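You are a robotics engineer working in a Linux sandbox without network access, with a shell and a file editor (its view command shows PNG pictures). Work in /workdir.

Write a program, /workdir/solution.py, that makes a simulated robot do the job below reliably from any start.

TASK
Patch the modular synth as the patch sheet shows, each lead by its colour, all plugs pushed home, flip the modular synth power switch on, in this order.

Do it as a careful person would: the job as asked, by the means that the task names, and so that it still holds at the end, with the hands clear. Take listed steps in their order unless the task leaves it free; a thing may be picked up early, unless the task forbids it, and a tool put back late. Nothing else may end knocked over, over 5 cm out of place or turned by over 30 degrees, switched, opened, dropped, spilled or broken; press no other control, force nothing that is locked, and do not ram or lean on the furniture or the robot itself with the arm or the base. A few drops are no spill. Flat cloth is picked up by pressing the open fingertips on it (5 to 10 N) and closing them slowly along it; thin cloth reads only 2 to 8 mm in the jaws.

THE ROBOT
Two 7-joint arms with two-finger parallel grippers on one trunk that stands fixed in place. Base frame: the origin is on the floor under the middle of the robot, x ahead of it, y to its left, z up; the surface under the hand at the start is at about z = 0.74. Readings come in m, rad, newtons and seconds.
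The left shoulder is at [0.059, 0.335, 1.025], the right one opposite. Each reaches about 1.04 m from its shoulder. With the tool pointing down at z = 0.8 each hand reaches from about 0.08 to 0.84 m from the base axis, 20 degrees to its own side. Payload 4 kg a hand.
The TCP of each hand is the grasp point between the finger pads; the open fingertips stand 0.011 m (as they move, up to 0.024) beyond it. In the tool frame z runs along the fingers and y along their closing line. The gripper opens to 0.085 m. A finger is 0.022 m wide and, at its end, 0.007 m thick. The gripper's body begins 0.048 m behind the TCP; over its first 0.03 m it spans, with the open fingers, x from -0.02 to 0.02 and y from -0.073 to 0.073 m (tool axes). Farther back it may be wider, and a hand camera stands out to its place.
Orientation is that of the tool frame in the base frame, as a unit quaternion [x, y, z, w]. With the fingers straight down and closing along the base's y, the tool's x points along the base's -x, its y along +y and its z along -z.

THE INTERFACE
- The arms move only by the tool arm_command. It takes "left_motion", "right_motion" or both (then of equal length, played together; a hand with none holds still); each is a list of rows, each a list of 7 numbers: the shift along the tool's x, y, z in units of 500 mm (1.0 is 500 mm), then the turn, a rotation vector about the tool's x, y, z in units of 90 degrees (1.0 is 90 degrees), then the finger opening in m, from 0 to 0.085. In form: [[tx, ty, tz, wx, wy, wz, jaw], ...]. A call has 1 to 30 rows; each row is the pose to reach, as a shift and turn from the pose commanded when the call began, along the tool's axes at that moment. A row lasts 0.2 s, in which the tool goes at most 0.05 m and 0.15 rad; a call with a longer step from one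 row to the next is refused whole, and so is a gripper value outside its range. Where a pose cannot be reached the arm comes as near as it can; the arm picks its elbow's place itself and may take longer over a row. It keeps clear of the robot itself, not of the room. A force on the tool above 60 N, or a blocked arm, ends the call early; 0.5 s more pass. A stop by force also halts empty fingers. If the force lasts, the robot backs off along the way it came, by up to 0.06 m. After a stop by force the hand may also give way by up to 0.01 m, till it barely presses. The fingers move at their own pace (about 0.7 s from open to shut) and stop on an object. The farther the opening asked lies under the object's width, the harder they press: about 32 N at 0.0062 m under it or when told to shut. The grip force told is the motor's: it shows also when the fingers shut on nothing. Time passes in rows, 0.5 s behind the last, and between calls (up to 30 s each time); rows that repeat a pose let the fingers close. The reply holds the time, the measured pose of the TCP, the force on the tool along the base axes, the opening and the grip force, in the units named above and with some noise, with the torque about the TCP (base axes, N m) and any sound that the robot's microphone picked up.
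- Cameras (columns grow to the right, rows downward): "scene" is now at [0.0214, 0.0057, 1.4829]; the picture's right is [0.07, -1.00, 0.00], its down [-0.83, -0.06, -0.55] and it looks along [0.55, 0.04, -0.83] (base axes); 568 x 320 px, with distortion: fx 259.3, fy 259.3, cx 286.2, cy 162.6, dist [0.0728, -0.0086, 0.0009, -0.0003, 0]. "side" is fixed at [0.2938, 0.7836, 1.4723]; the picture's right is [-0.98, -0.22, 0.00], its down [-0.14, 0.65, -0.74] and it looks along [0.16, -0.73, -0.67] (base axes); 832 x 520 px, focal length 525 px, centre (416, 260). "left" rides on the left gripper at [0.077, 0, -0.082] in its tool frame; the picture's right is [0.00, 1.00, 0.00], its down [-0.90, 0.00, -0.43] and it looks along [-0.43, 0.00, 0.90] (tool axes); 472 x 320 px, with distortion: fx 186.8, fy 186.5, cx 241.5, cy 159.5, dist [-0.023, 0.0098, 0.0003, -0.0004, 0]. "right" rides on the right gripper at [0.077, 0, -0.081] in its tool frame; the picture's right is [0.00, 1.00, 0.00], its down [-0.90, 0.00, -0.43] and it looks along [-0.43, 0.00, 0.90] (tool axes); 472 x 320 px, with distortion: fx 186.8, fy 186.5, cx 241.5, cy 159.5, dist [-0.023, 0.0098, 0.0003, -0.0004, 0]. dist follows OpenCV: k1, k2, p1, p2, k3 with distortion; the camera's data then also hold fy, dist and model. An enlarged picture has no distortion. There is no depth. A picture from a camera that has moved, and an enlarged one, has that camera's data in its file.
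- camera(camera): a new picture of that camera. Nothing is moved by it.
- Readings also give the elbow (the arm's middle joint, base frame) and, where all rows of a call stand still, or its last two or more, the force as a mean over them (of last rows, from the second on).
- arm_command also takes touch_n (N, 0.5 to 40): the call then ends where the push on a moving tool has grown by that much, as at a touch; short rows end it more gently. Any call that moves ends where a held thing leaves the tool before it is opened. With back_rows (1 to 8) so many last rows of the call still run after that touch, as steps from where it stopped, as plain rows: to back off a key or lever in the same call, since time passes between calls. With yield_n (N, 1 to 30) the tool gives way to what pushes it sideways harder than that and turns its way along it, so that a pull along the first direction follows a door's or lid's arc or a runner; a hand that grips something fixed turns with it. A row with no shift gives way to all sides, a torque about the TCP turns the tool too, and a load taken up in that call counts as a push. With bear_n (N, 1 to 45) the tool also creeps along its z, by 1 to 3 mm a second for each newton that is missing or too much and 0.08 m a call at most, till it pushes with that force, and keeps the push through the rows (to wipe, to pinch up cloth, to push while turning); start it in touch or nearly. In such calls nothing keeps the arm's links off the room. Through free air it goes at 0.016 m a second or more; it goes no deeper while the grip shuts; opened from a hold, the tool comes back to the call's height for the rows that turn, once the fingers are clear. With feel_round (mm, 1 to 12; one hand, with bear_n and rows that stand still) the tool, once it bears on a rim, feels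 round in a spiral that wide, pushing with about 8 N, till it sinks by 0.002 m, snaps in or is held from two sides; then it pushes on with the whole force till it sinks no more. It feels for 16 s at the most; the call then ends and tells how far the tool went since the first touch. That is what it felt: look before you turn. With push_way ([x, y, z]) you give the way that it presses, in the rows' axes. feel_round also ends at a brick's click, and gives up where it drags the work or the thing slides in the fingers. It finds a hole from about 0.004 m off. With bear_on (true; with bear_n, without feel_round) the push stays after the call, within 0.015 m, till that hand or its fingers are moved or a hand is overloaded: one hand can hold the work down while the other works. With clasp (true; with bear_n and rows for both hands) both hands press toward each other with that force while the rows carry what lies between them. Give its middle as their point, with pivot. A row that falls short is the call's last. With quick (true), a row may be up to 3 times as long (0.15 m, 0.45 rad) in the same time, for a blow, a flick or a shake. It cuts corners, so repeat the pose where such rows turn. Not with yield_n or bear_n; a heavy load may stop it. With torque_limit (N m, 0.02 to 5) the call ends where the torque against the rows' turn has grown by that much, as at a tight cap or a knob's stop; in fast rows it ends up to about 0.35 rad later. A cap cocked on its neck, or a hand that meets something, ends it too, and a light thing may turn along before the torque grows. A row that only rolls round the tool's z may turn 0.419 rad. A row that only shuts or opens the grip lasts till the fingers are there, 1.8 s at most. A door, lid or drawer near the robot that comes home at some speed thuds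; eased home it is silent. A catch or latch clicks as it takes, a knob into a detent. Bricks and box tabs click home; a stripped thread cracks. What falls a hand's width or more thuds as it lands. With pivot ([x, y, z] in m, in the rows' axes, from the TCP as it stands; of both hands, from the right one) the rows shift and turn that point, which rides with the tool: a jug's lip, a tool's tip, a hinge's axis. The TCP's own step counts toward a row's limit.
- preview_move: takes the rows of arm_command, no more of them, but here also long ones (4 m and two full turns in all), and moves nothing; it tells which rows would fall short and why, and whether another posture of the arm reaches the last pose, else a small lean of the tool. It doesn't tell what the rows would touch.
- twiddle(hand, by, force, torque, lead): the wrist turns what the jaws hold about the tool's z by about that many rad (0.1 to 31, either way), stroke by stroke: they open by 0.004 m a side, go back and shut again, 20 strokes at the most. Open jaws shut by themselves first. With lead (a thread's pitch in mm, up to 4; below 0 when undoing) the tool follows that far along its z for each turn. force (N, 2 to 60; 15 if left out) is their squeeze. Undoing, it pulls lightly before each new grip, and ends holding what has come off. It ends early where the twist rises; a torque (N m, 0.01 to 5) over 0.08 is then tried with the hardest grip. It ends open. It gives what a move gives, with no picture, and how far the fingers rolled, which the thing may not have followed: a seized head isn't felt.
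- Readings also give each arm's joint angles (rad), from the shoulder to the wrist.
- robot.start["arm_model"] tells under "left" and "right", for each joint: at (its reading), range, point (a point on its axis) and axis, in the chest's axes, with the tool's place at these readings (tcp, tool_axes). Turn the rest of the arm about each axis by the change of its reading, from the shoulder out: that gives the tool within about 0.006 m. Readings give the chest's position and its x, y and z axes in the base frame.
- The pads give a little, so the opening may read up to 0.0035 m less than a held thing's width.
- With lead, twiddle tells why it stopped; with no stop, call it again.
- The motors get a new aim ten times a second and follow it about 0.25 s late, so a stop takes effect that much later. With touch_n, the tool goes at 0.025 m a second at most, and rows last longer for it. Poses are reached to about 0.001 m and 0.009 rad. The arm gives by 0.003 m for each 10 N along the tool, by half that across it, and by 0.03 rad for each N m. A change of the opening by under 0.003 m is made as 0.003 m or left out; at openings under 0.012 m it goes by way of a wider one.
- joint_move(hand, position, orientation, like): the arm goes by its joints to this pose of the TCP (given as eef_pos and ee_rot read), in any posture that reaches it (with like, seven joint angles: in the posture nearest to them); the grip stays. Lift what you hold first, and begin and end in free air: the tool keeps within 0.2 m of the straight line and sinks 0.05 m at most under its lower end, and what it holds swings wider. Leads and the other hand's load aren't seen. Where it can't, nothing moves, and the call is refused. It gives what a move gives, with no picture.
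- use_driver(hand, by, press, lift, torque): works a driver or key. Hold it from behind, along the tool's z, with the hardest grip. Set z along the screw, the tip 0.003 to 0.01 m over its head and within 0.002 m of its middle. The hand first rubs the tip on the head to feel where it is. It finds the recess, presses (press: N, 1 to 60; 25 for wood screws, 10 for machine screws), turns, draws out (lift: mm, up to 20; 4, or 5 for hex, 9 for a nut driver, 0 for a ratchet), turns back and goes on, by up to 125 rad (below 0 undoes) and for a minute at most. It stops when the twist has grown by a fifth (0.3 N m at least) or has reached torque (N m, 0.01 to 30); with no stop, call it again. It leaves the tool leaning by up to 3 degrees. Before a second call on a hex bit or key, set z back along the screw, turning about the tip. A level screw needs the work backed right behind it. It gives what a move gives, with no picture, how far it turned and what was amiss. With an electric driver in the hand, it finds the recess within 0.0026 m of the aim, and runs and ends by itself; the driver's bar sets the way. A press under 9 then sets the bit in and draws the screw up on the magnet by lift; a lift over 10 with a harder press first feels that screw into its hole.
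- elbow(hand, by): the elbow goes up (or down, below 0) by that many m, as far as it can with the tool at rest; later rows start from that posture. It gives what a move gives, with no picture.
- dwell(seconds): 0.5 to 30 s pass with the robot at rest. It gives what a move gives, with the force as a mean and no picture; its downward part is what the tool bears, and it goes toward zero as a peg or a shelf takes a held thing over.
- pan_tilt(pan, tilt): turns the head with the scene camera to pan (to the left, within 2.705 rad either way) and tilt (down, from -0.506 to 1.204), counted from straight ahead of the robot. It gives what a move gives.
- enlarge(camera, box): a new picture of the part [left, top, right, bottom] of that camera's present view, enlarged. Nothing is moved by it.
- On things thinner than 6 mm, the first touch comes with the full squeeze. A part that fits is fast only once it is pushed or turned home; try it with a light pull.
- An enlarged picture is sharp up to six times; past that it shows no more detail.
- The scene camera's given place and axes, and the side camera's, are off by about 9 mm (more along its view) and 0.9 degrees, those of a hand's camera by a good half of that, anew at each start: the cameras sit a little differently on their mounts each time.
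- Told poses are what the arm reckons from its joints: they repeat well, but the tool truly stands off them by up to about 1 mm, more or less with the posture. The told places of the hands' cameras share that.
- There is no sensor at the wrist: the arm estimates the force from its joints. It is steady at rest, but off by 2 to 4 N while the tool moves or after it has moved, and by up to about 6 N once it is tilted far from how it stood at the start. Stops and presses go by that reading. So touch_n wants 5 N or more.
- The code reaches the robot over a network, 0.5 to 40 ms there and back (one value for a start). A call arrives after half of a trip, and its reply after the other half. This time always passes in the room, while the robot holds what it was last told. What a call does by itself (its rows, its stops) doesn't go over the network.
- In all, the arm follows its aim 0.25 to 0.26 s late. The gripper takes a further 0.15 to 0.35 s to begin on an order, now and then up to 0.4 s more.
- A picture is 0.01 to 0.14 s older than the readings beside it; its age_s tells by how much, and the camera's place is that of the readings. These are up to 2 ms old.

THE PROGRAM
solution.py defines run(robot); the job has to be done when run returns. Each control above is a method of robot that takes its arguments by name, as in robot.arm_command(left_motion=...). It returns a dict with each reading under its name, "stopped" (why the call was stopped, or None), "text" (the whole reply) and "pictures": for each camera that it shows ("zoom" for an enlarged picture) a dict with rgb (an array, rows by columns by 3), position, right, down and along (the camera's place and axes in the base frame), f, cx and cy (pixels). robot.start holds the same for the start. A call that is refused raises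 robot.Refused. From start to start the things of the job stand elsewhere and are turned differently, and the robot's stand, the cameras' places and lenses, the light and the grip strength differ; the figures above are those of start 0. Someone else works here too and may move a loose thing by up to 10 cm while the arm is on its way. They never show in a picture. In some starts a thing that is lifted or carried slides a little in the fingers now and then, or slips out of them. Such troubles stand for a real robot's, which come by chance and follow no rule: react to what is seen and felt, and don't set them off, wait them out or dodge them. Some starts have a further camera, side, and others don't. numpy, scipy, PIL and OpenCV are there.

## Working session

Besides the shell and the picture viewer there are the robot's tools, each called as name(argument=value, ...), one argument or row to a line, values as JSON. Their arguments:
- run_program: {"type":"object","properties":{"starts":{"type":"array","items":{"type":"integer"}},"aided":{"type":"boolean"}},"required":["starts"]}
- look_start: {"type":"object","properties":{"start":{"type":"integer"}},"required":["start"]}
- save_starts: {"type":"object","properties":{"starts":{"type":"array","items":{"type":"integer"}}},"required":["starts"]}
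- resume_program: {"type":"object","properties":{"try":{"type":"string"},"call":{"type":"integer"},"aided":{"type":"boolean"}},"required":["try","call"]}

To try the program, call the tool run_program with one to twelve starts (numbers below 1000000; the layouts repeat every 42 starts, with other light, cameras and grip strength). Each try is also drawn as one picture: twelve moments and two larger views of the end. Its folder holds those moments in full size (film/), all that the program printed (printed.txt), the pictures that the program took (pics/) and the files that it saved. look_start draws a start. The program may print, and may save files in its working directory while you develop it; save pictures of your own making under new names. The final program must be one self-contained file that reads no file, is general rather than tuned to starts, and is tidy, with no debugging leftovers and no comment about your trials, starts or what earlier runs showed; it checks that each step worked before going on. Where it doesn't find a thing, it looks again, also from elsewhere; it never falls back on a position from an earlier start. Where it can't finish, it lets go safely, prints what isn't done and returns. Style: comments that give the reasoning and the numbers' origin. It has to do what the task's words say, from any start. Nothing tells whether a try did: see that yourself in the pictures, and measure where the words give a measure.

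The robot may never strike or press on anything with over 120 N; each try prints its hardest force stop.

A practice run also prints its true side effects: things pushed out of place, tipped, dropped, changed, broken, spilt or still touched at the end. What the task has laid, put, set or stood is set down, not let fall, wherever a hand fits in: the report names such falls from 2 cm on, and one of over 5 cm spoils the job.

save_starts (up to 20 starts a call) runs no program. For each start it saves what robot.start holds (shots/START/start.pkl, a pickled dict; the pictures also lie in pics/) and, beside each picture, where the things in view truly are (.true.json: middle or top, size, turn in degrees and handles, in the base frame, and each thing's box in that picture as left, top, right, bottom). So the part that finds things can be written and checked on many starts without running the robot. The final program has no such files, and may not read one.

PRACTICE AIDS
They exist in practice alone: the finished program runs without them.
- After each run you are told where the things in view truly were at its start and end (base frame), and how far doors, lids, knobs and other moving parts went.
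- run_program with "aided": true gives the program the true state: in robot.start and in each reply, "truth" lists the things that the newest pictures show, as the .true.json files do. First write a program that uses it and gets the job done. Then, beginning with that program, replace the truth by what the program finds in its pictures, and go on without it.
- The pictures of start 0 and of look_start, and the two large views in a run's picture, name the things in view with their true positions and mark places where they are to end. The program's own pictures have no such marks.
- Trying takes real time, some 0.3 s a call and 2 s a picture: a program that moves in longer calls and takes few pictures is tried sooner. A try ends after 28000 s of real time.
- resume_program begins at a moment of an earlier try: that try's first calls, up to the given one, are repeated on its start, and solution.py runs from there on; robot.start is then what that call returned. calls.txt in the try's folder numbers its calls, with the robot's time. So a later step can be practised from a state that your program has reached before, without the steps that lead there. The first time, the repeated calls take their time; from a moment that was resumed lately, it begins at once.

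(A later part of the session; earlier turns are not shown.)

```bash
cd /workdir; cat src/00_head.py src/05_dev.py src/10_math.py src/20_kin.py src/30_room.py
```

```text
"""Patch the modular synth as its patch sheet shows, then switch it on."""

import copy
import itertools
from collections import Counter, namedtuple
from functools import cached_property

import cv2
import numpy as np
from scipy import ndimage
from scipy.optimize import least_squares, linear_sum_assignment
from scipy.spatial.distance import cdist
from scipy.spatial.transform import Rotation

TABLE_Z = 0.74          # as given; replaced by the panel's measured height less PANEL_HEIGHT
JOINT_MARGIN = 0.08     # rad kept from every joint's end
TRIES = 6               # troubles borne with one lead before it is given up

# The synth's make, in m, in panel axes: u to the right, v away from the player, w up,
# from the middle of the third module's face plate.
PITCH = 0.058                       # from module to module
ROWS = (0.012, -0.023, -0.058)      # v of the three jacks of a module
PLATE = (0.02875, 0.0835)           # half sides of a face plate; plates 0, 2 and 4 are white
PANEL_HEIGHT = 0.062                # over the table
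CASE = [((-0.166, -0.089, -0.07), (0.268, 0.089, 0.0)),     # the box and its two wooden cheeks
        ((-0.166, -0.092, -0.07), (-0.151, 0.092, 0.005)), ((0.253, -0.092, -0.07), (0.268, 0.092, 0.005))]
KNOB_V, KNOB_HEIGHT, KNOB_RADIUS = 0.054, 0.022, 0.011
ROCKER, LAMP = (0.222, -0.031), (0.222, 0.02)

# The patch sheet: about A3, leaning back on its stand. Its drawing has the panel's 6 x 3 jacks on a regular grid,
# given here in shares of its width (from the left) and height (from below).
SHEET = (0.42, 0.30)
SHEET_FOOT = 0.005      # its lower edge over the table
SHEET_BERTH = 0.012     # kept from it, as its place is known less well than the panel's
SHEET_LEAN = np.radians(30)
SHEET_COLUMNS = 0.107 + 0.1562 * np.arange(6)
SHEET_ROWS = 0.702 - 0.14 * np.arange(3)

# A plug, measured from its foot, where the pin leaves the eight-sided body.
PIN, BODY, RELIEF = 0.014, 0.03, 0.008
PIN_RADIUS, PLUG_RADIUS = 0.00175, 0.0056
CABLE = 0.29

# Tints (see View.tints) of the colours that leads come in, and of what lies behind them.
COLOURS = {"red": (0.74, 0.36), "orange": (0.44, 0.83), "yellow": (0.12, 0.8), "green": (-0.47, 0.08),
           "blue": (-0.29, -0.66), "purple": (0.31, -0.46), "pink": (0.49, 0.0)}
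BACKDROPS = {"wood": (0.21, 0.42), "dim room": (0.03, -0.36)}
WARMER = np.array([0.38, 0.92])     # the way a tint shifts from the room's bluish light to the lamp's


class Trouble(Exception):
    """A step did not work out; the caller may try another way."""


import pickle, base64, zlib
LOG = [0, 0, 0]
N_LEADS = 7
STATE = None
PINS = []
def log(*things):
  with open("log.txt", "a") as f:
    with np.printoptions(precision=4, suppress=True, linewidth=200):
        print(f"[{LOG[0]:.0f}s c{LOG[2]} f{LOG[1]}]", *[round(float(t), 4) if isinstance(t, (float, np.floating)) else t for t in things], file=f)
def shot(views, plug):
    LOG[1] += 1
    ims = []
    for v in views:
        im = v.rgb[..., ::-1].copy()
        for p in v.project(np.vstack([plug_rims(v, plug)[0], plug.at(PIN)])):
            cv2.circle(im, tuple(np.clip(np.round(p * 16), -9e4, 9e4).astype(int).tolist()), 14, (255, 255, 255), -1, cv2.LINE_AA, 4)
        ims.append(im)
    cv2.imwrite(f"fit{LOG[1]:03d}.jpg", np.hstack(ims))
class Counted:
    def __init__(s, robot):
        s.r, s.Refused, s.start = robot, robot.Refused, dict(robot.start)
        if STATE:
            s.state = pickle.loads(zlib.decompress(base64.b64decode(STATE)))
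            LOG[2] = s.state["call"]
            s.start = dict({**s.state["reading"], **robot.start}, pictures={
                k: dict(v, rgb=np.zeros((v["size"][1], v["size"][0], 3), np.uint8)) for k, v in s.state["lenses"].items()})
    def __getattr__(s, name):
        def f(**k):
            out = getattr(s.r, name)(**k)
            LOG[2] += 1
            return out
        return f
def checkpoint(job, name):
    L = {}
    for k in job.eyes.lenses:
        v = job.eyes.lens(k)
        L[k] = dict(position=v.told.p, right=v.told.R[:, 0], down=v.told.R[:, 1], along=v.told.R[:, 2], f=v.f[0], fy=v.f[1],
                    cx=v.middle[0] + .5, cy=v.middle[1] + .5, dist=v.dist, size=v.size)
    st = dict(call=LOG[2], lenses=L, reading={k: v for k, v in job.reading.items() if k not in ("pictures", "truth")},
              mounts=job.eyes.mounts, whites=job.eyes.whites, panel=(job.room.panel.origin, job.room.panel.yaw), sheet=job.room.sheet,
              plugged=job.room.plugged, patch=job.patch, home=job.home,
              hands={n: (tuple(h.aim), h.jaw, h.held and tuple(h.held)) for n, h in job.hands.items()})
    pickle.dump(st, open(f"state{LOG[2]:04d}_{name}.pkl", "wb"))
def restore(job):
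    if not STATE:
        return False
    st = job.robot.state
    job.eyes.mounts, job.eyes.whites, job.patch = st["mounts"], st["whites"], st["patch"]
    job.room.panel, job.room.sheet, job.room.plugged = Panel(*st["panel"]), st["sheet"], st["plugged"]
    job.home = st.get("home", set(st["plugged"]))
    for n, (aim, jaw, held) in st["hands"].items():
        h = job.hands[n]
        h.aim, h.jaw, h.held = Pose(*aim), jaw, held and Plug(*held)
    return True


# ---------------------------------------------------------------- geometry

UP = np.array([0.0, 0.0, 1.0])
Pose = namedtuple("Pose", "p R")


def norm(v):
    return np.linalg.norm(v, axis=-1)


def unit(v):
    v = np.asarray(v, float)
    return v / np.maximum(norm(v), 1e-12)[..., None]


def wrapped(angle):
    return (angle + np.pi) % (2 * np.pi) - np.pi


def rotation(vector):
    return Rotation.from_rotvec(np.array(vector, float)).as_matrix()


def turn_of(matrix):
    return Rotation.from_matrix(matrix).as_rotvec()


def orthonormal(matrix):
    return Rotation.from_matrix(matrix).as_matrix()


def level(heading):
    return np.array([np.cos(heading), np.sin(heading), 0.0])


def frame(z, x):
    """Axes with the given z and an x as near to the given one as can be."""
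    z = unit(z)
    x = unit(x - z * (z @ x))
    return np.stack([x, np.cross(z, x), z], 1)


def attitude(heading, tilt):
    """Tool axes with the camera behind the fingers as seen along the heading, and the fingers
    swung from straight down towards the heading by tilt (above 0 the camera is the low side)."""
    ahead = level(heading)
    return frame(np.sin(tilt) * ahead - np.cos(tilt) * UP, -np.cos(tilt) * ahead - np.sin(tilt) * UP)


def shifted(pose, by):
    return Pose(pose.p + by, pose.R)


def between(a, b, share):
    return Pose(a.p + share * (b.p - a.p), a.R @ rotation(share * turn_of(a.R.T @ b.R)))


# ---------------------------------------------------------------- kinematics

def turns(axis, angles):
    """Rotation matrices about one unit axis, for an array of angles."""
    k = np.cross(np.eye(3), axis)
    a = np.asarray(angles)[..., None, None]
    return np.eye(3) + np.sin(a) * k + (1 - np.cos(a)) * (k @ k)


def zyz(m):
    """Both sets of z-y-z Euler angles of the matrices m."""
    a = np.arctan2(m[:, 1, 2], m[:, 0, 2])
    b = np.arccos(np.clip(m[:, 2, 2], -1, 1))
    c = np.arctan2(m[:, 2, 1], -m[:, 2, 0])
    return np.stack([a, b, c], 1), np.stack([a + np.pi, -b, c + np.pi], 1)


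class Chain:
    """One arm's kinematics, from robot.start["arm_model"]."""

    def __init__(self, model, chest, chest_axes):
        self.at = np.array(model["at"])
        self.low, self.high = np.array(model["range"]).T
        self.points = chest + np.array(model["point"]) @ chest_axes
        self.axes = unit(np.array(model["axis"]) @ chest_axes)
        self.tcp = chest + np.array(model["tcp"]) @ chest_axes
        self.tool = orthonormal((np.array(model["tool_axes"]) @ chest_axes).T)
        # At all-zero readings the arm points straight up; that gives its lengths and each joint's sense.
        tcp, self.tool0, points, axes = (a[0] for a in self.forward(np.zeros((1, 7))))
        self.sense = np.sign(axes[np.arange(7), [2, 1, 2, 1, 2, 1, 2]])
        self.shoulder = np.array([*points[0, :2], points[1, 2]])
        self.upper, self.fore, self.hand = np.diff([*points[[1, 3, 5], 2], tcp[2]])

    def forward(self, q):
        """TCP, tool axes, joint points and joint axes for each row of q."""
        rot = np.tile(np.eye(3), (len(q), 1, 1))
        shift = np.zeros((len(q), 3))
        points, axes = [], []
        for point, axis, angle in zip(self.points, self.axes, (q - self.at).T):
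            points.append(rot @ point + shift)
            axes.append(rot @ axis)
            rot = rot @ turns(axis, angle)
            shift = points[-1] - rot @ point
        return rot @ self.tcp + shift, rot @ self.tool, np.stack(points, 1), np.stack(axes, 1)

    def margin(self, q):
        return np.minimum(q - self.low, self.high - q).min(-1)

    def postures(self, pose):
        """Joint angles that reach the pose, for elbows swung every 9 degrees and both wrist flips."""
        reach = pose.p - self.hand * pose.R[:, 2] - self.shoulder
        d = norm(reach)
        bend = (d * d - self.upper ** 2 - self.fore ** 2) / (2 * self.upper * self.fore)
        if abs(bend) > 0.99:
            return np.zeros((0, 7))
        bend = np.arccos(bend)
        n = reach / d
        top = unit(UP - n * n[2])
        swing = np.radians(np.arange(-90, 91, 9))[:, None]
        along = (d * d + self.upper ** 2 - self.fore ** 2) / (2 * d)
        elbow = along * n + np.sqrt(self.upper ** 2 - along ** 2) * (np.cos(swing) * top + np.sin(swing) * np.cross(n, top))
        z = unit(elbow)
        y = unit(np.cross(z, reach - elbow))
        upper = np.stack([np.cross(y, z), y, z], -1)
        wrist = (upper @ turns(np.eye(3)[1], bend)).transpose(0, 2, 1) @ pose.R @ self.tool0.T
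        q = np.vstack([np.c_[s, np.full(len(s), bend), w] for s in zyz(upper) for w in zyz(wrist)])
        q = wrapped(q * self.sense)
        q = q[self.margin(q) > -0.05]
        # The links are set off sideways by some 12 mm, which the closed form leaves out: polish by Newton steps.
        for _ in range(4):
            if not len(q):
                return q
            p, rot, points, axes = self.forward(q)
            miss = np.c_[pose.p - p, 0.5 * np.cross(rot, pose.R, axis=-2).sum(-1)]
            jac = np.concatenate([np.cross(axes, p[:, None] - points), axes], -1)
            q = q + (jac @ np.linalg.solve(jac.transpose(0, 2, 1) @ jac + 1e-5 * np.eye(6), miss[..., None]))[..., 0]
        return q[(norm(miss) < 0.002) & (self.margin(q) > JOINT_MARGIN)]


# ---------------------------------------------------------------- obstacles and routes

class Panel:
    """Where the synth's front panel lies."""

    def __init__(self, origin, yaw):
        self.origin, self.yaw = np.array(origin), yaw
        self.axes = np.array([level(yaw - np.pi / 2), level(yaw), UP])

    def place(self, uvw):
        return self.origin + np.asarray(uvw) @ self.axes

    def local(self, points):
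        return (points - self.origin) @ self.axes.T

    def jack(self, jack):
        column, row = jack
        return self.place([(column - 2) * PITCH, ROWS[row], 0.001])


def box_distance(points, low, high):
    out = np.maximum(np.asarray(low) - points, points - np.asarray(high))
    return norm(np.maximum(out, 0)) + np.minimum(out.max(-1), 0)


def post_distance(points, foot, height, radius):
    rel = points - foot
    rel[..., 2] -= np.clip(rel[..., 2], 0, height - radius)
    return norm(rel) - radius


def fingertip(gap):
    """How far the fingertips stand beyond the TCP: they swing on 57.5 mm links, from 11 mm (open) to 24 mm."""
    return np.sqrt(0.0575 ** 2 - (gap / 2 - 0.0057) ** 2) - 0.033


FINGER_BALLS = 10


def hand_balls(gap):
    """The hand's outline as balls (x, y, z, radius) in tool axes; the first FINGER_BALLS are the fingers."""
    h, tip = gap / 2, fingertip(gap)
    paired = [(x, h + 0.007, tip - back, 0.007) for x in (-0.004, 0.004) for back in (0.007, 0.019)]
    paired += [(0, h + 0.006, tip - 0.033, 0.012), (0, h + 0.022, tip - 0.049, 0.013),
               (0, 0.038 + 0.58 * h, -0.045 - 0.4 * h, 0.012), (0, 0.053 + 0.15 * h, -0.066 - 0.5 * h, 0.013),
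               (0, 0.012 + h / 2, -0.045, 0.02), (0, 0.025, -0.08, 0.024), (0.06, 0.026, -0.152, 0.025)]
    single = [(0, 0, -z, 0.041) for z in (0.125, 0.165, 0.21, 0.26)]
    single += [(-0.043, 0, -0.097, 0.022), (0.083, 0, -0.099, 0.021), (0.055, 0, -0.113, 0.012), (0.06, 0, -0.152, 0.025)]
    return np.array([(x, side * y, z, r) for x, y, z, r in paired for side in (1, -1)] + single)


def hand_outline(p, rot, gap):
    balls = hand_balls(gap)
    return p[:, None] + balls[:, :3] @ rot.transpose(0, 2, 1), balls[:, 3]


def arm_outline(chain, q, gap):
    """Middles and radii of balls round hand, forearm and upper arm, for each row of q."""
    p, rot, joints, _ = chain.forward(q)
    middles, radii = hand_outline(p, rot, gap)
    share = np.linspace(0, 1, 7)[:-1, None]
    links = [joints[:, a, None] * (1 - share) + joints[:, b, None] * share for a, b in ((5, 3), (3, 1))]
    return np.concatenate([middles, *links], 1), np.r_[radii, np.full(12, 0.058)]


class Room:
    """What the arms must keep off."""

    def __init__(self):
        self.panel = None
        self.sheet = None       # (middle of the lower edge, axes: along it, up its face, out of its face)
        self.plugged = {}       # jack -> colour
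        self.dangling = None    # the tip of a plug that hangs from a hand
        self.berth = SHEET_BERTH

    @property
    def table(self):
        return TABLE_Z if self.panel is None else self.panel.origin[2] - PANEL_HEIGHT

    def clearance(self, middles, radii, loops=False, skip=None):
        """Least room round each set of balls. Fingers may come down to the table. With loops, the air
        that leads arch or hang through counts too; skip is what is meant to be touched: a jack's plug or the sheet."""
        room = middles[..., 2] - self.table
        room[:, :FINGER_BALLS] += 0.02
        room = np.minimum(room, post_distance(middles, (0, 0, TABLE_Z), 0.85, 0.07))    # the head's mast
        for side in (-1, 1):                                                            # the arms' pedestals
            room[:, :-9] = np.minimum(room[:, :-9], post_distance(middles[:, :-9], (0.06, 0.33 * side, TABLE_Z), 0.35, 0.065))
        if self.panel is not None:
            local = self.panel.local(middles)
            room = np.min([room, *(box_distance(local, *box) for box in CASE)], 0)
            posts = [((c - 2) * PITCH, KNOB_V, KNOB_HEIGHT + 0.004, KNOB_RADIUS) for c in range(6)]
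            posts += [((c - 2) * PITCH, ROWS[r], 0.042, 0.006) for c, r in self.plugged if (c, r) != skip]
            posts += [(ROCKER[0], ROCKER[1] + v, 0.017, 0.011) for v in (-0.009, 0.009)]
            for u, v, height, radius in posts:
                room = np.minimum(room, post_distance(local, (u, v, 0), height, radius))
            if loops and self.plugged:
                room = np.minimum(room, box_distance(local, (-0.15, -0.08, 0), (0.21, 0.12, 0.16)))
        if loops and self.dangling is not None:
            room = np.minimum(room, post_distance(middles, self.dangling, 0.3, 0.012))
        if self.sheet is not None:
            local = (middles - self.sheet[0]) @ self.sheet[1].T
            stand = box_distance(local, (-SHEET[0] / 2, 0, -0.2), (SHEET[0] / 2, SHEET[1], 0))
            room = np.minimum(room, stand + (0.012 if skip == "sheet" else -self.berth))
        return (room - radii).min(-1)


def apart(middles, radii, other_middles, other_radii):
    """Least distance from each set of balls to one other set."""
    gaps = cdist(middles.reshape(-1, 3), other_middles) - other_radii
    return (gaps.min(1).reshape(len(middles), len(radii)) - radii).min(-1)


def strain(chain, q):
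    """What speaks against a posture: joints near their ends, a low elbow, a straight wrist or shoulder."""
    elbow = chain.forward(q)[2][:, 3, 2]
    return (6 * np.maximum(0, 0.3 - chain.margin(q)) + 5 * np.maximum(0, 1.22 - elbow)
            + 3 * np.maximum(0, 0.45 - q[:, 3]) + 2 * np.maximum(0, 0.25 - abs(q[:, 5])) + 2 * np.maximum(0, 0.2 - abs(q[:, 1])))


def steps_through(poses):
    """The poses with others put in, 6 cm or 0.3 rad apart at most, and where the given ones stand in that list."""
    steps, marks = [poses[0]], [0]
    for a, b in zip(poses, poses[1:]):
        n = int(max(norm(b.p - a.p) / 0.06, norm(turn_of(a.R.T @ b.R)) / 0.3)) + 1
        steps += [between(a, b, k / n) for k in range(1, n + 1)]
        marks.append(len(steps) - 1)
    return steps, marks


def thread(chain, steps, free, first, first_cost=None):
    """Cheapest run of postures through the steps that begins with one of first (dynamic programming).
    free(q, k) tells which postures are clear at step k. Gives (cost, postures), or None."""
    cost = np.zeros(len(first)) if first_cost is None else first_cost
    layers, links = [first], []
    for k, pose in enumerate(steps[1:], 1):
        before, q = layers[-1], chain.postures(pose)
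        if not len(q) or not len(before):
            return None
        q = q[free(q, k)]
        travel = norm(q[None] - before[:, None])
        i, j = np.nonzero(travel < 1.8)
        if not len(i):
            return None
        # Two postures follow one another only if the tool stays on its way half way between them.
        half = between(steps[k - 1], pose, 0.5)
        p, rot = chain.forward((before[i] + q[j]) / 2)[:2]
        keep = (norm(p - half.p) < 0.012) & ((rot * half.R).sum((1, 2)) > 2.99)
        total = np.full(travel.shape, np.inf)
        total[i[keep], j[keep]] = (cost[:, None] + 0.3 * travel + 0.3 * travel ** 2)[i[keep], j[keep]]
        alive = np.isfinite(total.min(0))
        if not alive.any():
            return None
        layers.append(q[alive])
        links.append(total.argmin(0)[alive])
        cost = total.min(0)[alive] + strain(chain, q[alive]) * (1.0 if k == len(steps) - 1 else 0.15)
    if not len(cost):
        return None
    index = [int(cost.argmin())]
    for link in links[::-1]:
        index.append(link[index[-1]])
    return cost.min(), np.array([layer[i] for layer, i in zip(layers, index[::-1])])
```

```bash
cd /workdir; cat src/40_hand.py src/75_grips.py src/90_job.py
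```

```text
# ---------------------------------------------------------------- one hand

class Hand:
    """Moves one arm. Long moves go by joints, in postures planned here; short ones go straight."""

    def __init__(self, job, name):
        self.job, self.name, self.side = job, name, 1 if name == "left" else -1
        start = job.reading
        self.chain = Chain(start["arm_model"][name], np.array(start["chest position"]), np.array(start["chest axes"]))
        self.aim = self.pose
        self.jaw = min(self.gap, 0.085)
        self.other = None
        self.held = None        # the plug between the fingers, in tool axes

    def read(self, what):
        return self.job.reading[f"{self.name}_{what}"]

    @property
    def pose(self):
        return Pose(np.array(self.read("eef_pos")), Rotation.from_quat(self.read("ee_rot")).as_matrix())

    @property
    def q(self):
        return np.array(self.read("joint angles"))

    @property
    def gap(self):
        return self.read("finger_gap")

    @property
    def force(self):
        return np.array(self.read("ft_force"))

    def outline(self):
        middles, radii = arm_outline(self.chain, self.q[None], self.gap)
        return middles[0], radii

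    def room_round(self, q, loops=False, alone=False, skip=None):
        """Least room round the arm in each posture; the other arm counts as 12 mm stouter than it is."""
        middles, radii = arm_outline(self.chain, q, max(self.gap, JAW_NARROW))
        room = self.job.room.clearance(middles, radii, loops, skip)
        return room if alone else np.minimum(room, apart(middles, radii, *self.other.outline()) - 0.012)

    # -- straight moves

    def rows(self, pose, step, jaw):
        shift, turn = self.aim.R.T @ (pose.p - self.aim.p), turn_of(self.aim.R.T @ pose.R)
        n = min(26, int(max(norm(shift) / step, norm(turn) / 0.12)) + 1)
        return [[*(shift * k / n / 0.5).tolist(), *(turn * k / n / (np.pi / 2)).tolist(), float(jaw)] for k in range(1, n + 1)]

    def slide(self, pose, step=0.03, jaw=None, rest=0, **options):
        """Straight to the pose, then so many rows at rest. Tells whether it got there unstopped."""
        self.jaw = self.jaw if jaw is None else jaw
        rows = self.rows(pose, step, self.jaw)
        reply = self.job.call("arm_command", **{f"{self.name}_motion": rows + rows[-1:] * rest}, **options)
        short = bool(reply["stopped"]) or "out of reach" in reply["text"]
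        self.aim = self.pose if short or "bear_n" in options else pose
        if self.jaw == 0:
            self.check_hold()
        return not short

    def nudge(self, by, **options):
        return self.slide(shifted(self.aim, by), **options)

    def correct(self, goal):
        """From the measured pose to the goal: what the arm stands off its aim stays the same over a short way."""
        return self.slide(Pose(goal.p + self.aim.p - self.pose.p, goal.R @ self.pose.R.T @ self.aim.R), step=0.01, touch_n=20)

    def grip(self, jaw):
        self.slide(self.aim, jaw=jaw, rest=2)

    def drive(self, way, travel, force, sound):
        """Push or pull along way till the sound is heard, within that travel and force; then take the load off.
        Under load the arm gives by some 0.7 mm and 1.2 mrad a newton, enough to cock a pin in its jack,
        so each step of 3 mm also sets the measured pose back on its line. Tells whether the sound came."""
        start, unloaded, before = self.pose, self.force, self.job.heard[sound]
        for _ in range(25):
            off = start.p - self.pose.p
            self.slide(Pose(self.aim.p + off + (0.003 - off @ way) * way, start.R @ self.pose.R.T @ self.aim.R), 0.0015, rest=2)
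            log("push", (self.pose.p - start.p) @ way * 1e3, self.force, self.job.heard[sound] - before)
            if self.job.heard[sound] > before or (self.pose.p - start.p) @ way > travel or (unloaded - self.force) @ way > force:
                break
        self.slide(self.pose)
        return self.job.heard[sound] > before

    # -- moves by joints

    def swing(self, q):
        """To the posture q, all joints together; in pieces, since the robot refuses wide swings."""
        begin = self.q
        pieces = int(abs(q - begin).max() / 1.3) + 1
        for k in range(1, pieces + 1):
            self.joint_step(begin + (q - begin) * k / pieces)

    def joint_step(self, q, halvings=2):
        p, rot = (a[0] for a in self.chain.forward(q[None])[:2])
        try:
            reply = self.job.call("joint_move", hand=self.name, position=p.tolist(),
                                  orientation=Rotation.from_matrix(rot).as_quat().tolist(), like=q.tolist())
        except Trouble:
            if not halvings:
                raise
            self.joint_step((self.q + q) / 2, halvings - 1)
            return self.joint_step(q, halvings - 1)
        self.aim = self.pose if reply["stopped"] else Pose(p, rot)
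        if reply["stopped"] and norm(self.pose.p - p) > 0.01:
            raise Trouble(f"the {self.name} arm was stopped ({reply['stopped']})")

    def way_to(self, goal):
        """Postures that lead the empty hand to the posture goal, over the things on the table; None if there are none."""
        begin, table = self.q, self.job.room.table

        def spare(q):
            """Room to spare: to solid things, to the leads' loops, and to the bench, which holds things that
            are not modelled, so that the arm had better stay high and near the work."""
            middles = arm_outline(self.chain, q, self.gap)[0]
            bench = np.minimum(middles[..., 2] - table - 0.17, np.minimum(0.9 - abs(middles[..., 1]), middles[..., 0] + 0.25))
            return np.c_[self.room_round(q) - 0.02, self.room_round(q, loops=True) - 0.01, bench.min(1)]

        ends = np.array([begin, goal])
        places, short = self.chain.forward(ends)[0], np.minimum(spare(ends), 0) - 0.004

        def clear(a, b):
            # Where an end of the way is short of room, so may be the postures near it.
            q = np.linspace(a, b, int(abs(b - a).max() / 0.06) + 2)
            away = norm(self.chain.forward(q)[0][:, None] - places)[..., None]
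            return (spare(q) > np.minimum((short + [0.08, 0.2, 0.2] * away).min(1), 0)).all()

        if clear(begin, goal):
            return [goal]
        # Else grow ways from both ends through ever wider scattered postures, till one posture joins both.
        trees = [[begin]], [[goal]]
        for spread in np.linspace(0.1, 1.0, 500):
            via = begin + self.job.random.random() * (goal - begin) + self.job.random.normal(0, spread, 7)
            if self.chain.margin(via) < JOINT_MARGIN or not clear(via, via):
                continue
            links = []
            for tree in trees:
                nearest = [tree[0]] + sorted(tree[1:], key=lambda way: norm(way[-1] - via))[:2]
                links.append(next((way for way in nearest if clear(way[-1], via)), None))
                tree += [links[-1] + [via]] if links[-1] else []
            if all(links):
                return links[0][1:] + [via] + links[1][::-1]
        return None

    def plan(self, poses, from_here=False, alone_from=99, skip=None):
        """Postures for a run of poses, begun in the present posture or else in any: (cost, postures) or None.
        From the pose numbered alone_from on, the other arm is taken to have made way."""
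        steps, marks = steps_through([self.pose] * from_here + poses)
        shared = marks[alone_from] if alone_from < len(marks) else len(steps)

        def free(q, k):
            return self.room_round(q, alone=k >= shared, skip=skip) > 0.002

        if from_here:
            return thread(self.chain, steps, free, self.q[None])
        first = self.chain.postures(steps[0])
        if not len(first):
            return None
        first = first[free(first, 0)]
        return thread(self.chain, steps, free, first, 0.25 * abs(first - self.q).max(-1) + strain(self.chain, first))

    def best_plan(self, options, enough=3, **how):
        """Of options (cost, poses, ...), cheapest first, the best of the first few that can be done,
        as (cost, postures, option); None if none can."""
        plans = []
        for option in self.job.ranked(options)[:60]:
            planned = self.plan(option[1], **how)
            if planned:
                plans.append((option[0] + planned[0], planned[1], option))
            if len(plans) == enough:
                break
        return min(plans, key=lambda plan: plan[0], default=None)

    def fly(self, posture):
        """Empty-handed to the posture."""
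        way = self.way_to(posture)
        if not way:
            raise Trouble(f"the {self.name} hand has no clear way")
        for q in way:
            self.swing(q)

    def fly_to(self, poses):
        """Empty-handed to the first of these poses that can be reached."""
        planned = self.best_plan([(k, [pose]) for k, pose in enumerate(poses)], enough=1)
        if not planned:
            raise Trouble(f"the {self.name} hand cannot get there")
        self.fly(planned[1][0])

    def trace(self, postures):
        """Along planned postures (the first is the present one), leaving out those that lie on the way anyhow."""
        p, rot = self.chain.forward(postures)[:2]

        def direct(i, j):
            way_p, way_rot = self.chain.forward(np.linspace(postures[i], postures[j], j - i + 1))[:2]
            return (abs(postures[j] - postures[i]).max() < 1.0 and norm(way_p - p[i:j + 1]).max() < 0.012
                    and (way_rot * rot[i:j + 1]).sum((1, 2)).min() > 2.98)

        i = 0
        while i < len(postures) - 1:
            i = max([i + 1] + [j for j in range(i + 2, len(postures)) if direct(i, j)])
            self.joint_step(postures[i])
            self.check_hold()
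            self.other.check_hold()

    def check_hold(self):
        if self.held is not None and self.gap < EMPTY:
            self.held = None
            raise Trouble(f"the plug slipped from the {self.name} hand")


# ---------------------------------------------------------------- grips

PAD = 0.011                     # half a finger's width
GRIP_ANGLE = np.radians(40)     # between tool and plug: with less the palm meets the cable, with more the camera the panel
JAW_NARROW = 0.022              # leaves 5 mm each side of a plug, and room for its neighbours
EMPTY = 0.0012                  # the opening reads less than this only on nothing; the 4 mm cable reads 2.5 mm


def grip_of(angle, depth, flipped=False, bare=0.008):
    """A plug in tool axes, at that angle to the fingers, its pin on the camera's side unless flipped. The pads
    reach past its axis by depth and leave so much of the body bare, to stay off the panel when it is home."""
    side, tip = -1 if flipped else 1, fingertip(2 * PLUG_RADIUS)
    sin, cos = np.sin(angle), np.cos(angle)
    axis, ahead = np.array([side * sin, 0, cos]), np.array([-side * cos, 0, sin])
    return Plug((tip * cos + PAD * sin + bare) * axis + (tip * sin + PAD * abs(cos) - depth) * ahead, axis)


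# For a plug that hangs or stands free: deeper would hide its outline from the other hand's camera.
FREE_GRIP = grip_of(GRIP_ANGLE, 0.009)
# The pads' lowest corners close round the cable's sleeve just behind the body and push on its shoulder.
SHOULDER_GRIP = grip_of(GRIP_ANGLE, 2 * PAD * np.cos(GRIP_ANGLE), bare=BODY + 0.001)


def pose_for(plug, grip, ahead, skew=0.0):
    """The tool's pose in which the grip is that plug, with the fingers coming at it along ahead.
    With skew they stand turned about that way, and will swing a loose plug into line as they close."""
    if skew:
        axis = rotation(skew * ahead) @ plug.axis
        plug = Plug(plug.at(-0.02) + 0.02 * axis, axis)     # the pads' corner comes 20 mm behind the foot
    axes = frame(plug.axis, ahead) @ frame(grip.axis, UP).T
    return Pose(plug.foot - axes @ grip.foot, axes)


def hand_room(room, poses, gap, skip=None):
    """Least room round the hand alone at each of the poses."""
    return room.clearance(*hand_outline(np.array([p.p for p in poses]), np.array([p.R for p in poses]), gap), skip=skip)


def in_turns(hands, courses):
    """Shares two hands' courses out in turns, so that they keep apart and the lead between them stays slack.
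    Gives [(hand, postures)] with the fewest turns, or None."""
    (middles_a, radii_a), (middles_b, radii_b) = (arm_outline(h.chain, q, h.gap) for h, q in zip(hands, courses))
    room = np.array([apart(middles_b, radii_b, middles, radii_a) for middles in middles_a])
    ends = []
    for hand, q in zip(hands, courses):
        p, rot = hand.chain.forward(q)[:2]
        ends.append(p + rot @ hand.held.at(-BODY))
    span = ends[0][:, None] - ends[1]
    # A level span needs 70 mm of the cable for its two bends, a hanging one has only one bend.
    slack = np.maximum(CABLE - 0.07 + 0.15 * abs(span[..., 2]), norm(span[0, 0]) + 0.002) - norm(span)
    fine = (room > min(0.012, room[0, 0] - 0.002)) & (slack > 0)
    ways, queue = {(0, 0): []}, [(0, 0)]
    for here in queue:
        for k in (0, 1):
            there = list(here)
            while there[k] + 1 < fine.shape[k]:
                there[k] += 1
                if not fine[tuple(there)]:
                    break
                if tuple(there) not in ways:
                    ways[tuple(there)] = ways[here] + [(hands[k], courses[k][here[k]:there[k] + 1])]
                    queue.append(tuple(there))
    return ways.get((fine.shape[0] - 1, fine.shape[1] - 1))


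# ---------------------------------------------------------------- the job

def patching_order(patch):
    """Leads whose jacks lie behind those of others come first, as the hands come from the front."""
    left, order = dict(patch), []

    def shuts_in(colour):
        behind = sum(c == column and r < row for column, row in left[colour] for jacks in left.values() for c, r in jacks)
        return behind, sum(row for _, row in left[colour])

    while left:
        order.append(min(left, key=shuts_in))
        del left[order[-1]]
    return order


class Job:
    def __init__(self, robot):
        self.robot, self.reading, self.room = robot, robot.start, Room()
        self.hands = {name: Hand(self, name) for name in ("left", "right")}
        left, right = self.hands.values()
        left.other, right.other = right, left
        self.survey = Survey(self)
        self.random = np.random.default_rng(0)
        self.patch = {}
        self.troubles = 0       # with the present lead
        self.last_trouble = None
        self.heard = Counter()
        self.pulled = 0         # pops that are accounted for
        self.home = set()       # jacks whose plugs are right in
        self.powered = False

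    def call(self, control, **arguments):
        try:
            reply = getattr(self.robot, control)(**arguments)
        except self.robot.Refused as refusal:
            raise Trouble(f"{control} was refused ({refusal})")
        self.reading = {**self.reading, **reply}
        sounds = reply["text"].partition("heard")[2].split("\n")[0]
        self.heard.update(sound for sound in ("snap", "pop", "click") if sound in sounds)
        LOG[0] = self.reading["time_s"]  #DEV
        if sounds: log("HEARD", sounds)  #DEV
        if reply["stopped"] and "touch" not in str(arguments) and "feel" not in str(arguments): log("STOPPED", reply["stopped"])  #DEV
        return reply

    def attempt(self, step, *arguments):
        try:
            step(*arguments)
            return True
        except Trouble as trouble:
            log("TROUBLE", trouble)
            self.last_trouble = trouble
            return False

    def ranked(self, options):
        """Options (cost, ...), cheapest first. After troubles the costs are shaken up, so as to try other ways."""
        return sorted(((cost + self.random.uniform(0, max(0, self.troubles - 1)), *rest) for cost, *rest in options),
                      key=lambda option: option[0])

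    def park(self, hand):
        """Beside the synth and out of the head camera's way, turned as it will be to catch a plug."""
        x, y = (0.42, 0.0) if self.room.panel is None else self.room.panel.place([0.04, -0.08, 0])[:2]
        place = np.array([np.clip(x, 0.36, 0.45), 0.6 * y + 0.33 * hand.side, 1.12])
        if norm(hand.pose.p - place) > 0.03:
            hand.fly_to([Pose(place, attitude(-hand.side * np.radians(degrees), np.radians(20))) for degrees in (80, 55, 20)])

    def withdraw(self, hand):
        """Up and back, out from between the leads."""
        rise = self.room.table + 0.27 - hand.pose.p[2]
        if rise > 0.01:
            planned = hand.best_plan([(k, [shifted(hand.pose, share * rise * (UP - back * hand.pose.R[:, 2] * [1, 1, 0]))])
                                      for k, (share, back) in enumerate(itertools.product((1, 0.6), (0.4, 0, 1, -0.4)))], 1, from_here=True)
            if planned:
                hand.trace(planned[1])
            else:
                hand.nudge(0.05 * UP)

    def collect_hands(self):
        """After a trouble: empty hands open and come away, and the synth is looked for anew."""
        for hand in self.hands.values():
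            if hand.gap < EMPTY:
                hand.held = None
        for hand in self.hands.values():
            if hand.held is None:
                hand.grip(max(hand.jaw, JAW_NARROW))
                if hand.pose.p[2] < self.room.table + 0.3:
                    hand.nudge(-0.04 * hand.aim.R[:, 2])
                    self.withdraw(hand)
        if self.patch:
            self.survey.follow_synth()

    def clear_hands(self):
        for hand in self.hands.values():
            hand.grip(JAW_NARROW)
            self.withdraw(hand)
            self.park(hand)

    def prepare(self):
        self.clear_hands()
        self.survey.find_synth()
        self.survey.calibrate()
        self.patch = self.survey.read_patch()

    def free_leads(self):
        """Best before any lead is plugged, as the arms reach low across the synth for this. Tells whether all lie free."""
        for turn in range(4):
            self.clear_hands()
            self.survey.follow_sheet()
            snag = Snag(self)
            if not snag.colours:
                return True
            if turn < 3 and not self.attempt(snag.free):
                for hand in self.hands.values():
                    hand.held = None
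                self.collect_hands()
            self.room.berth = SHEET_BERTH
        return False

    def inspect(self):
        """A plug that is pulled from its spring pops. Where that was heard and not meant, or a plug is seen to stand
        well proud, those that are not seen to be home are struck off, to be pressed in or plugged anew."""
        self.clear_hands()
        self.survey.follow_synth()
        popped, self.pulled = self.heard["pop"] > self.pulled, self.heard["pop"]
        for column in (0, 3):
            views = self.eyes.zooms(lattice(self.room.panel.jack((column + 1, 1)) + 0.02 * UP, (0.05, 0.08, 0.03), 0.01))
            for jack in [jack for jack in self.home if column <= jack[0] < column + 3]:
                heights = Sight(self, self.room.plugged[jack]).standing(views, jack)
                # One view's height may be 3 mm off.
                if (not heights or np.median(heights) > 0.0025) if popped else (len(heights) > 1 and min(heights) > 0.004):
                    log("STRUCK", jack, heights)
                    self.home.remove(jack)

    def switch_on(self):
        """Press the rocker's far end, marked ON, with the edge of the shut fingertips. It stands 13 mm over the panel
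        and clicks down to 7 mm; no switch takes over 40 N."""
        hand, panel = self.hands["right"], self.room.panel
        spot, options = panel.place([ROCKER[0], ROCKER[1] + 0.01, 0.03]), []
        for degrees, tilt in itertools.product((90, 70, 110, 50, 30, 0), (20, 30, 10)):
            axes = attitude(panel.yaw + np.radians(degrees), np.radians(tilt))
            pose = Pose(spot - axes @ [PAD - 0.001, 0, fingertip(0)], axes)
            options.append((abs(degrees - 90) / 20 + abs(tilt - 20) / 20, [shifted(pose, 0.15 * UP - 0.03 * axes[:, 2] * [1, 1, 0]), pose]))
        planned = hand.best_plan(options)
        if not planned:
            raise Trouble("the power switch cannot be reached")
        hand.fly(planned[1][0])
        hand.grip(0)
        hand.trace(planned[1])
        hand.nudge(-0.013 * UP, touch_n=6)
        hand.drive(-UP, hand.pose.p[2] - planned[2][1][1].p[2] + 0.026, 45, "click")
        hand.slide(planned[2][1][1])
        self.withdraw(hand)
        self.park(hand)
        if not self.survey.lamp_lit():
            raise Trouble("the power lamp is not lit")
        self.powered = True

    def unpatched(self):
        return [colour for colour in patching_order(self.patch)[:N_LEADS] if not self.home.issuperset(self.patch[colour])]

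    def work(self):
        if not restore(self):  #DEV
          if not any(self.attempt(self.prepare) for _ in range(3)):
            return
          checkpoint(self, "prepared")  #DEV
          self.attempt(self.free_leads)
          if not N_LEADS: return  #DEV
        for _ in range(3):
            for colour in self.unpatched():
                log("=====", colour)
                Lead(self, colour, self.patch[colour]).patch()
                if self.heard["pop"] > self.pulled:
                    break       # mend that before more leads shut it in
            self.attempt(self.inspect)
            if not self.unpatched():
                break
        # The power comes last, so it stays off while the patch is not whole.
        for self.troubles in range(4):
            if self.unpatched() or self.attempt(self.switch_on):
                break
            self.attempt(self.collect_hands)


def run(robot):
    robot = Counted(robot)  #DEV
    job = Job(robot)
    job.work()
    job.attempt(job.clear_hands)
    if not job.powered:
        leads = ", ".join(job.unpatched() if job.patch else ["all"]) or "none"
        print(f"Not done: the power is not seen to be on; leads still to be patched: {leads}. Last trouble: {job.last_trouble}.")
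    job.eyes.look("scene")  #DEV
    job.eyes.zooms(job.room.panel.place(lattice(np.array([0.04, 0, 0.03]), (0.2, 0.1, 0.06), 0.02)))  #DEV
    log("END", job.powered, job.heard)  #DEV
```

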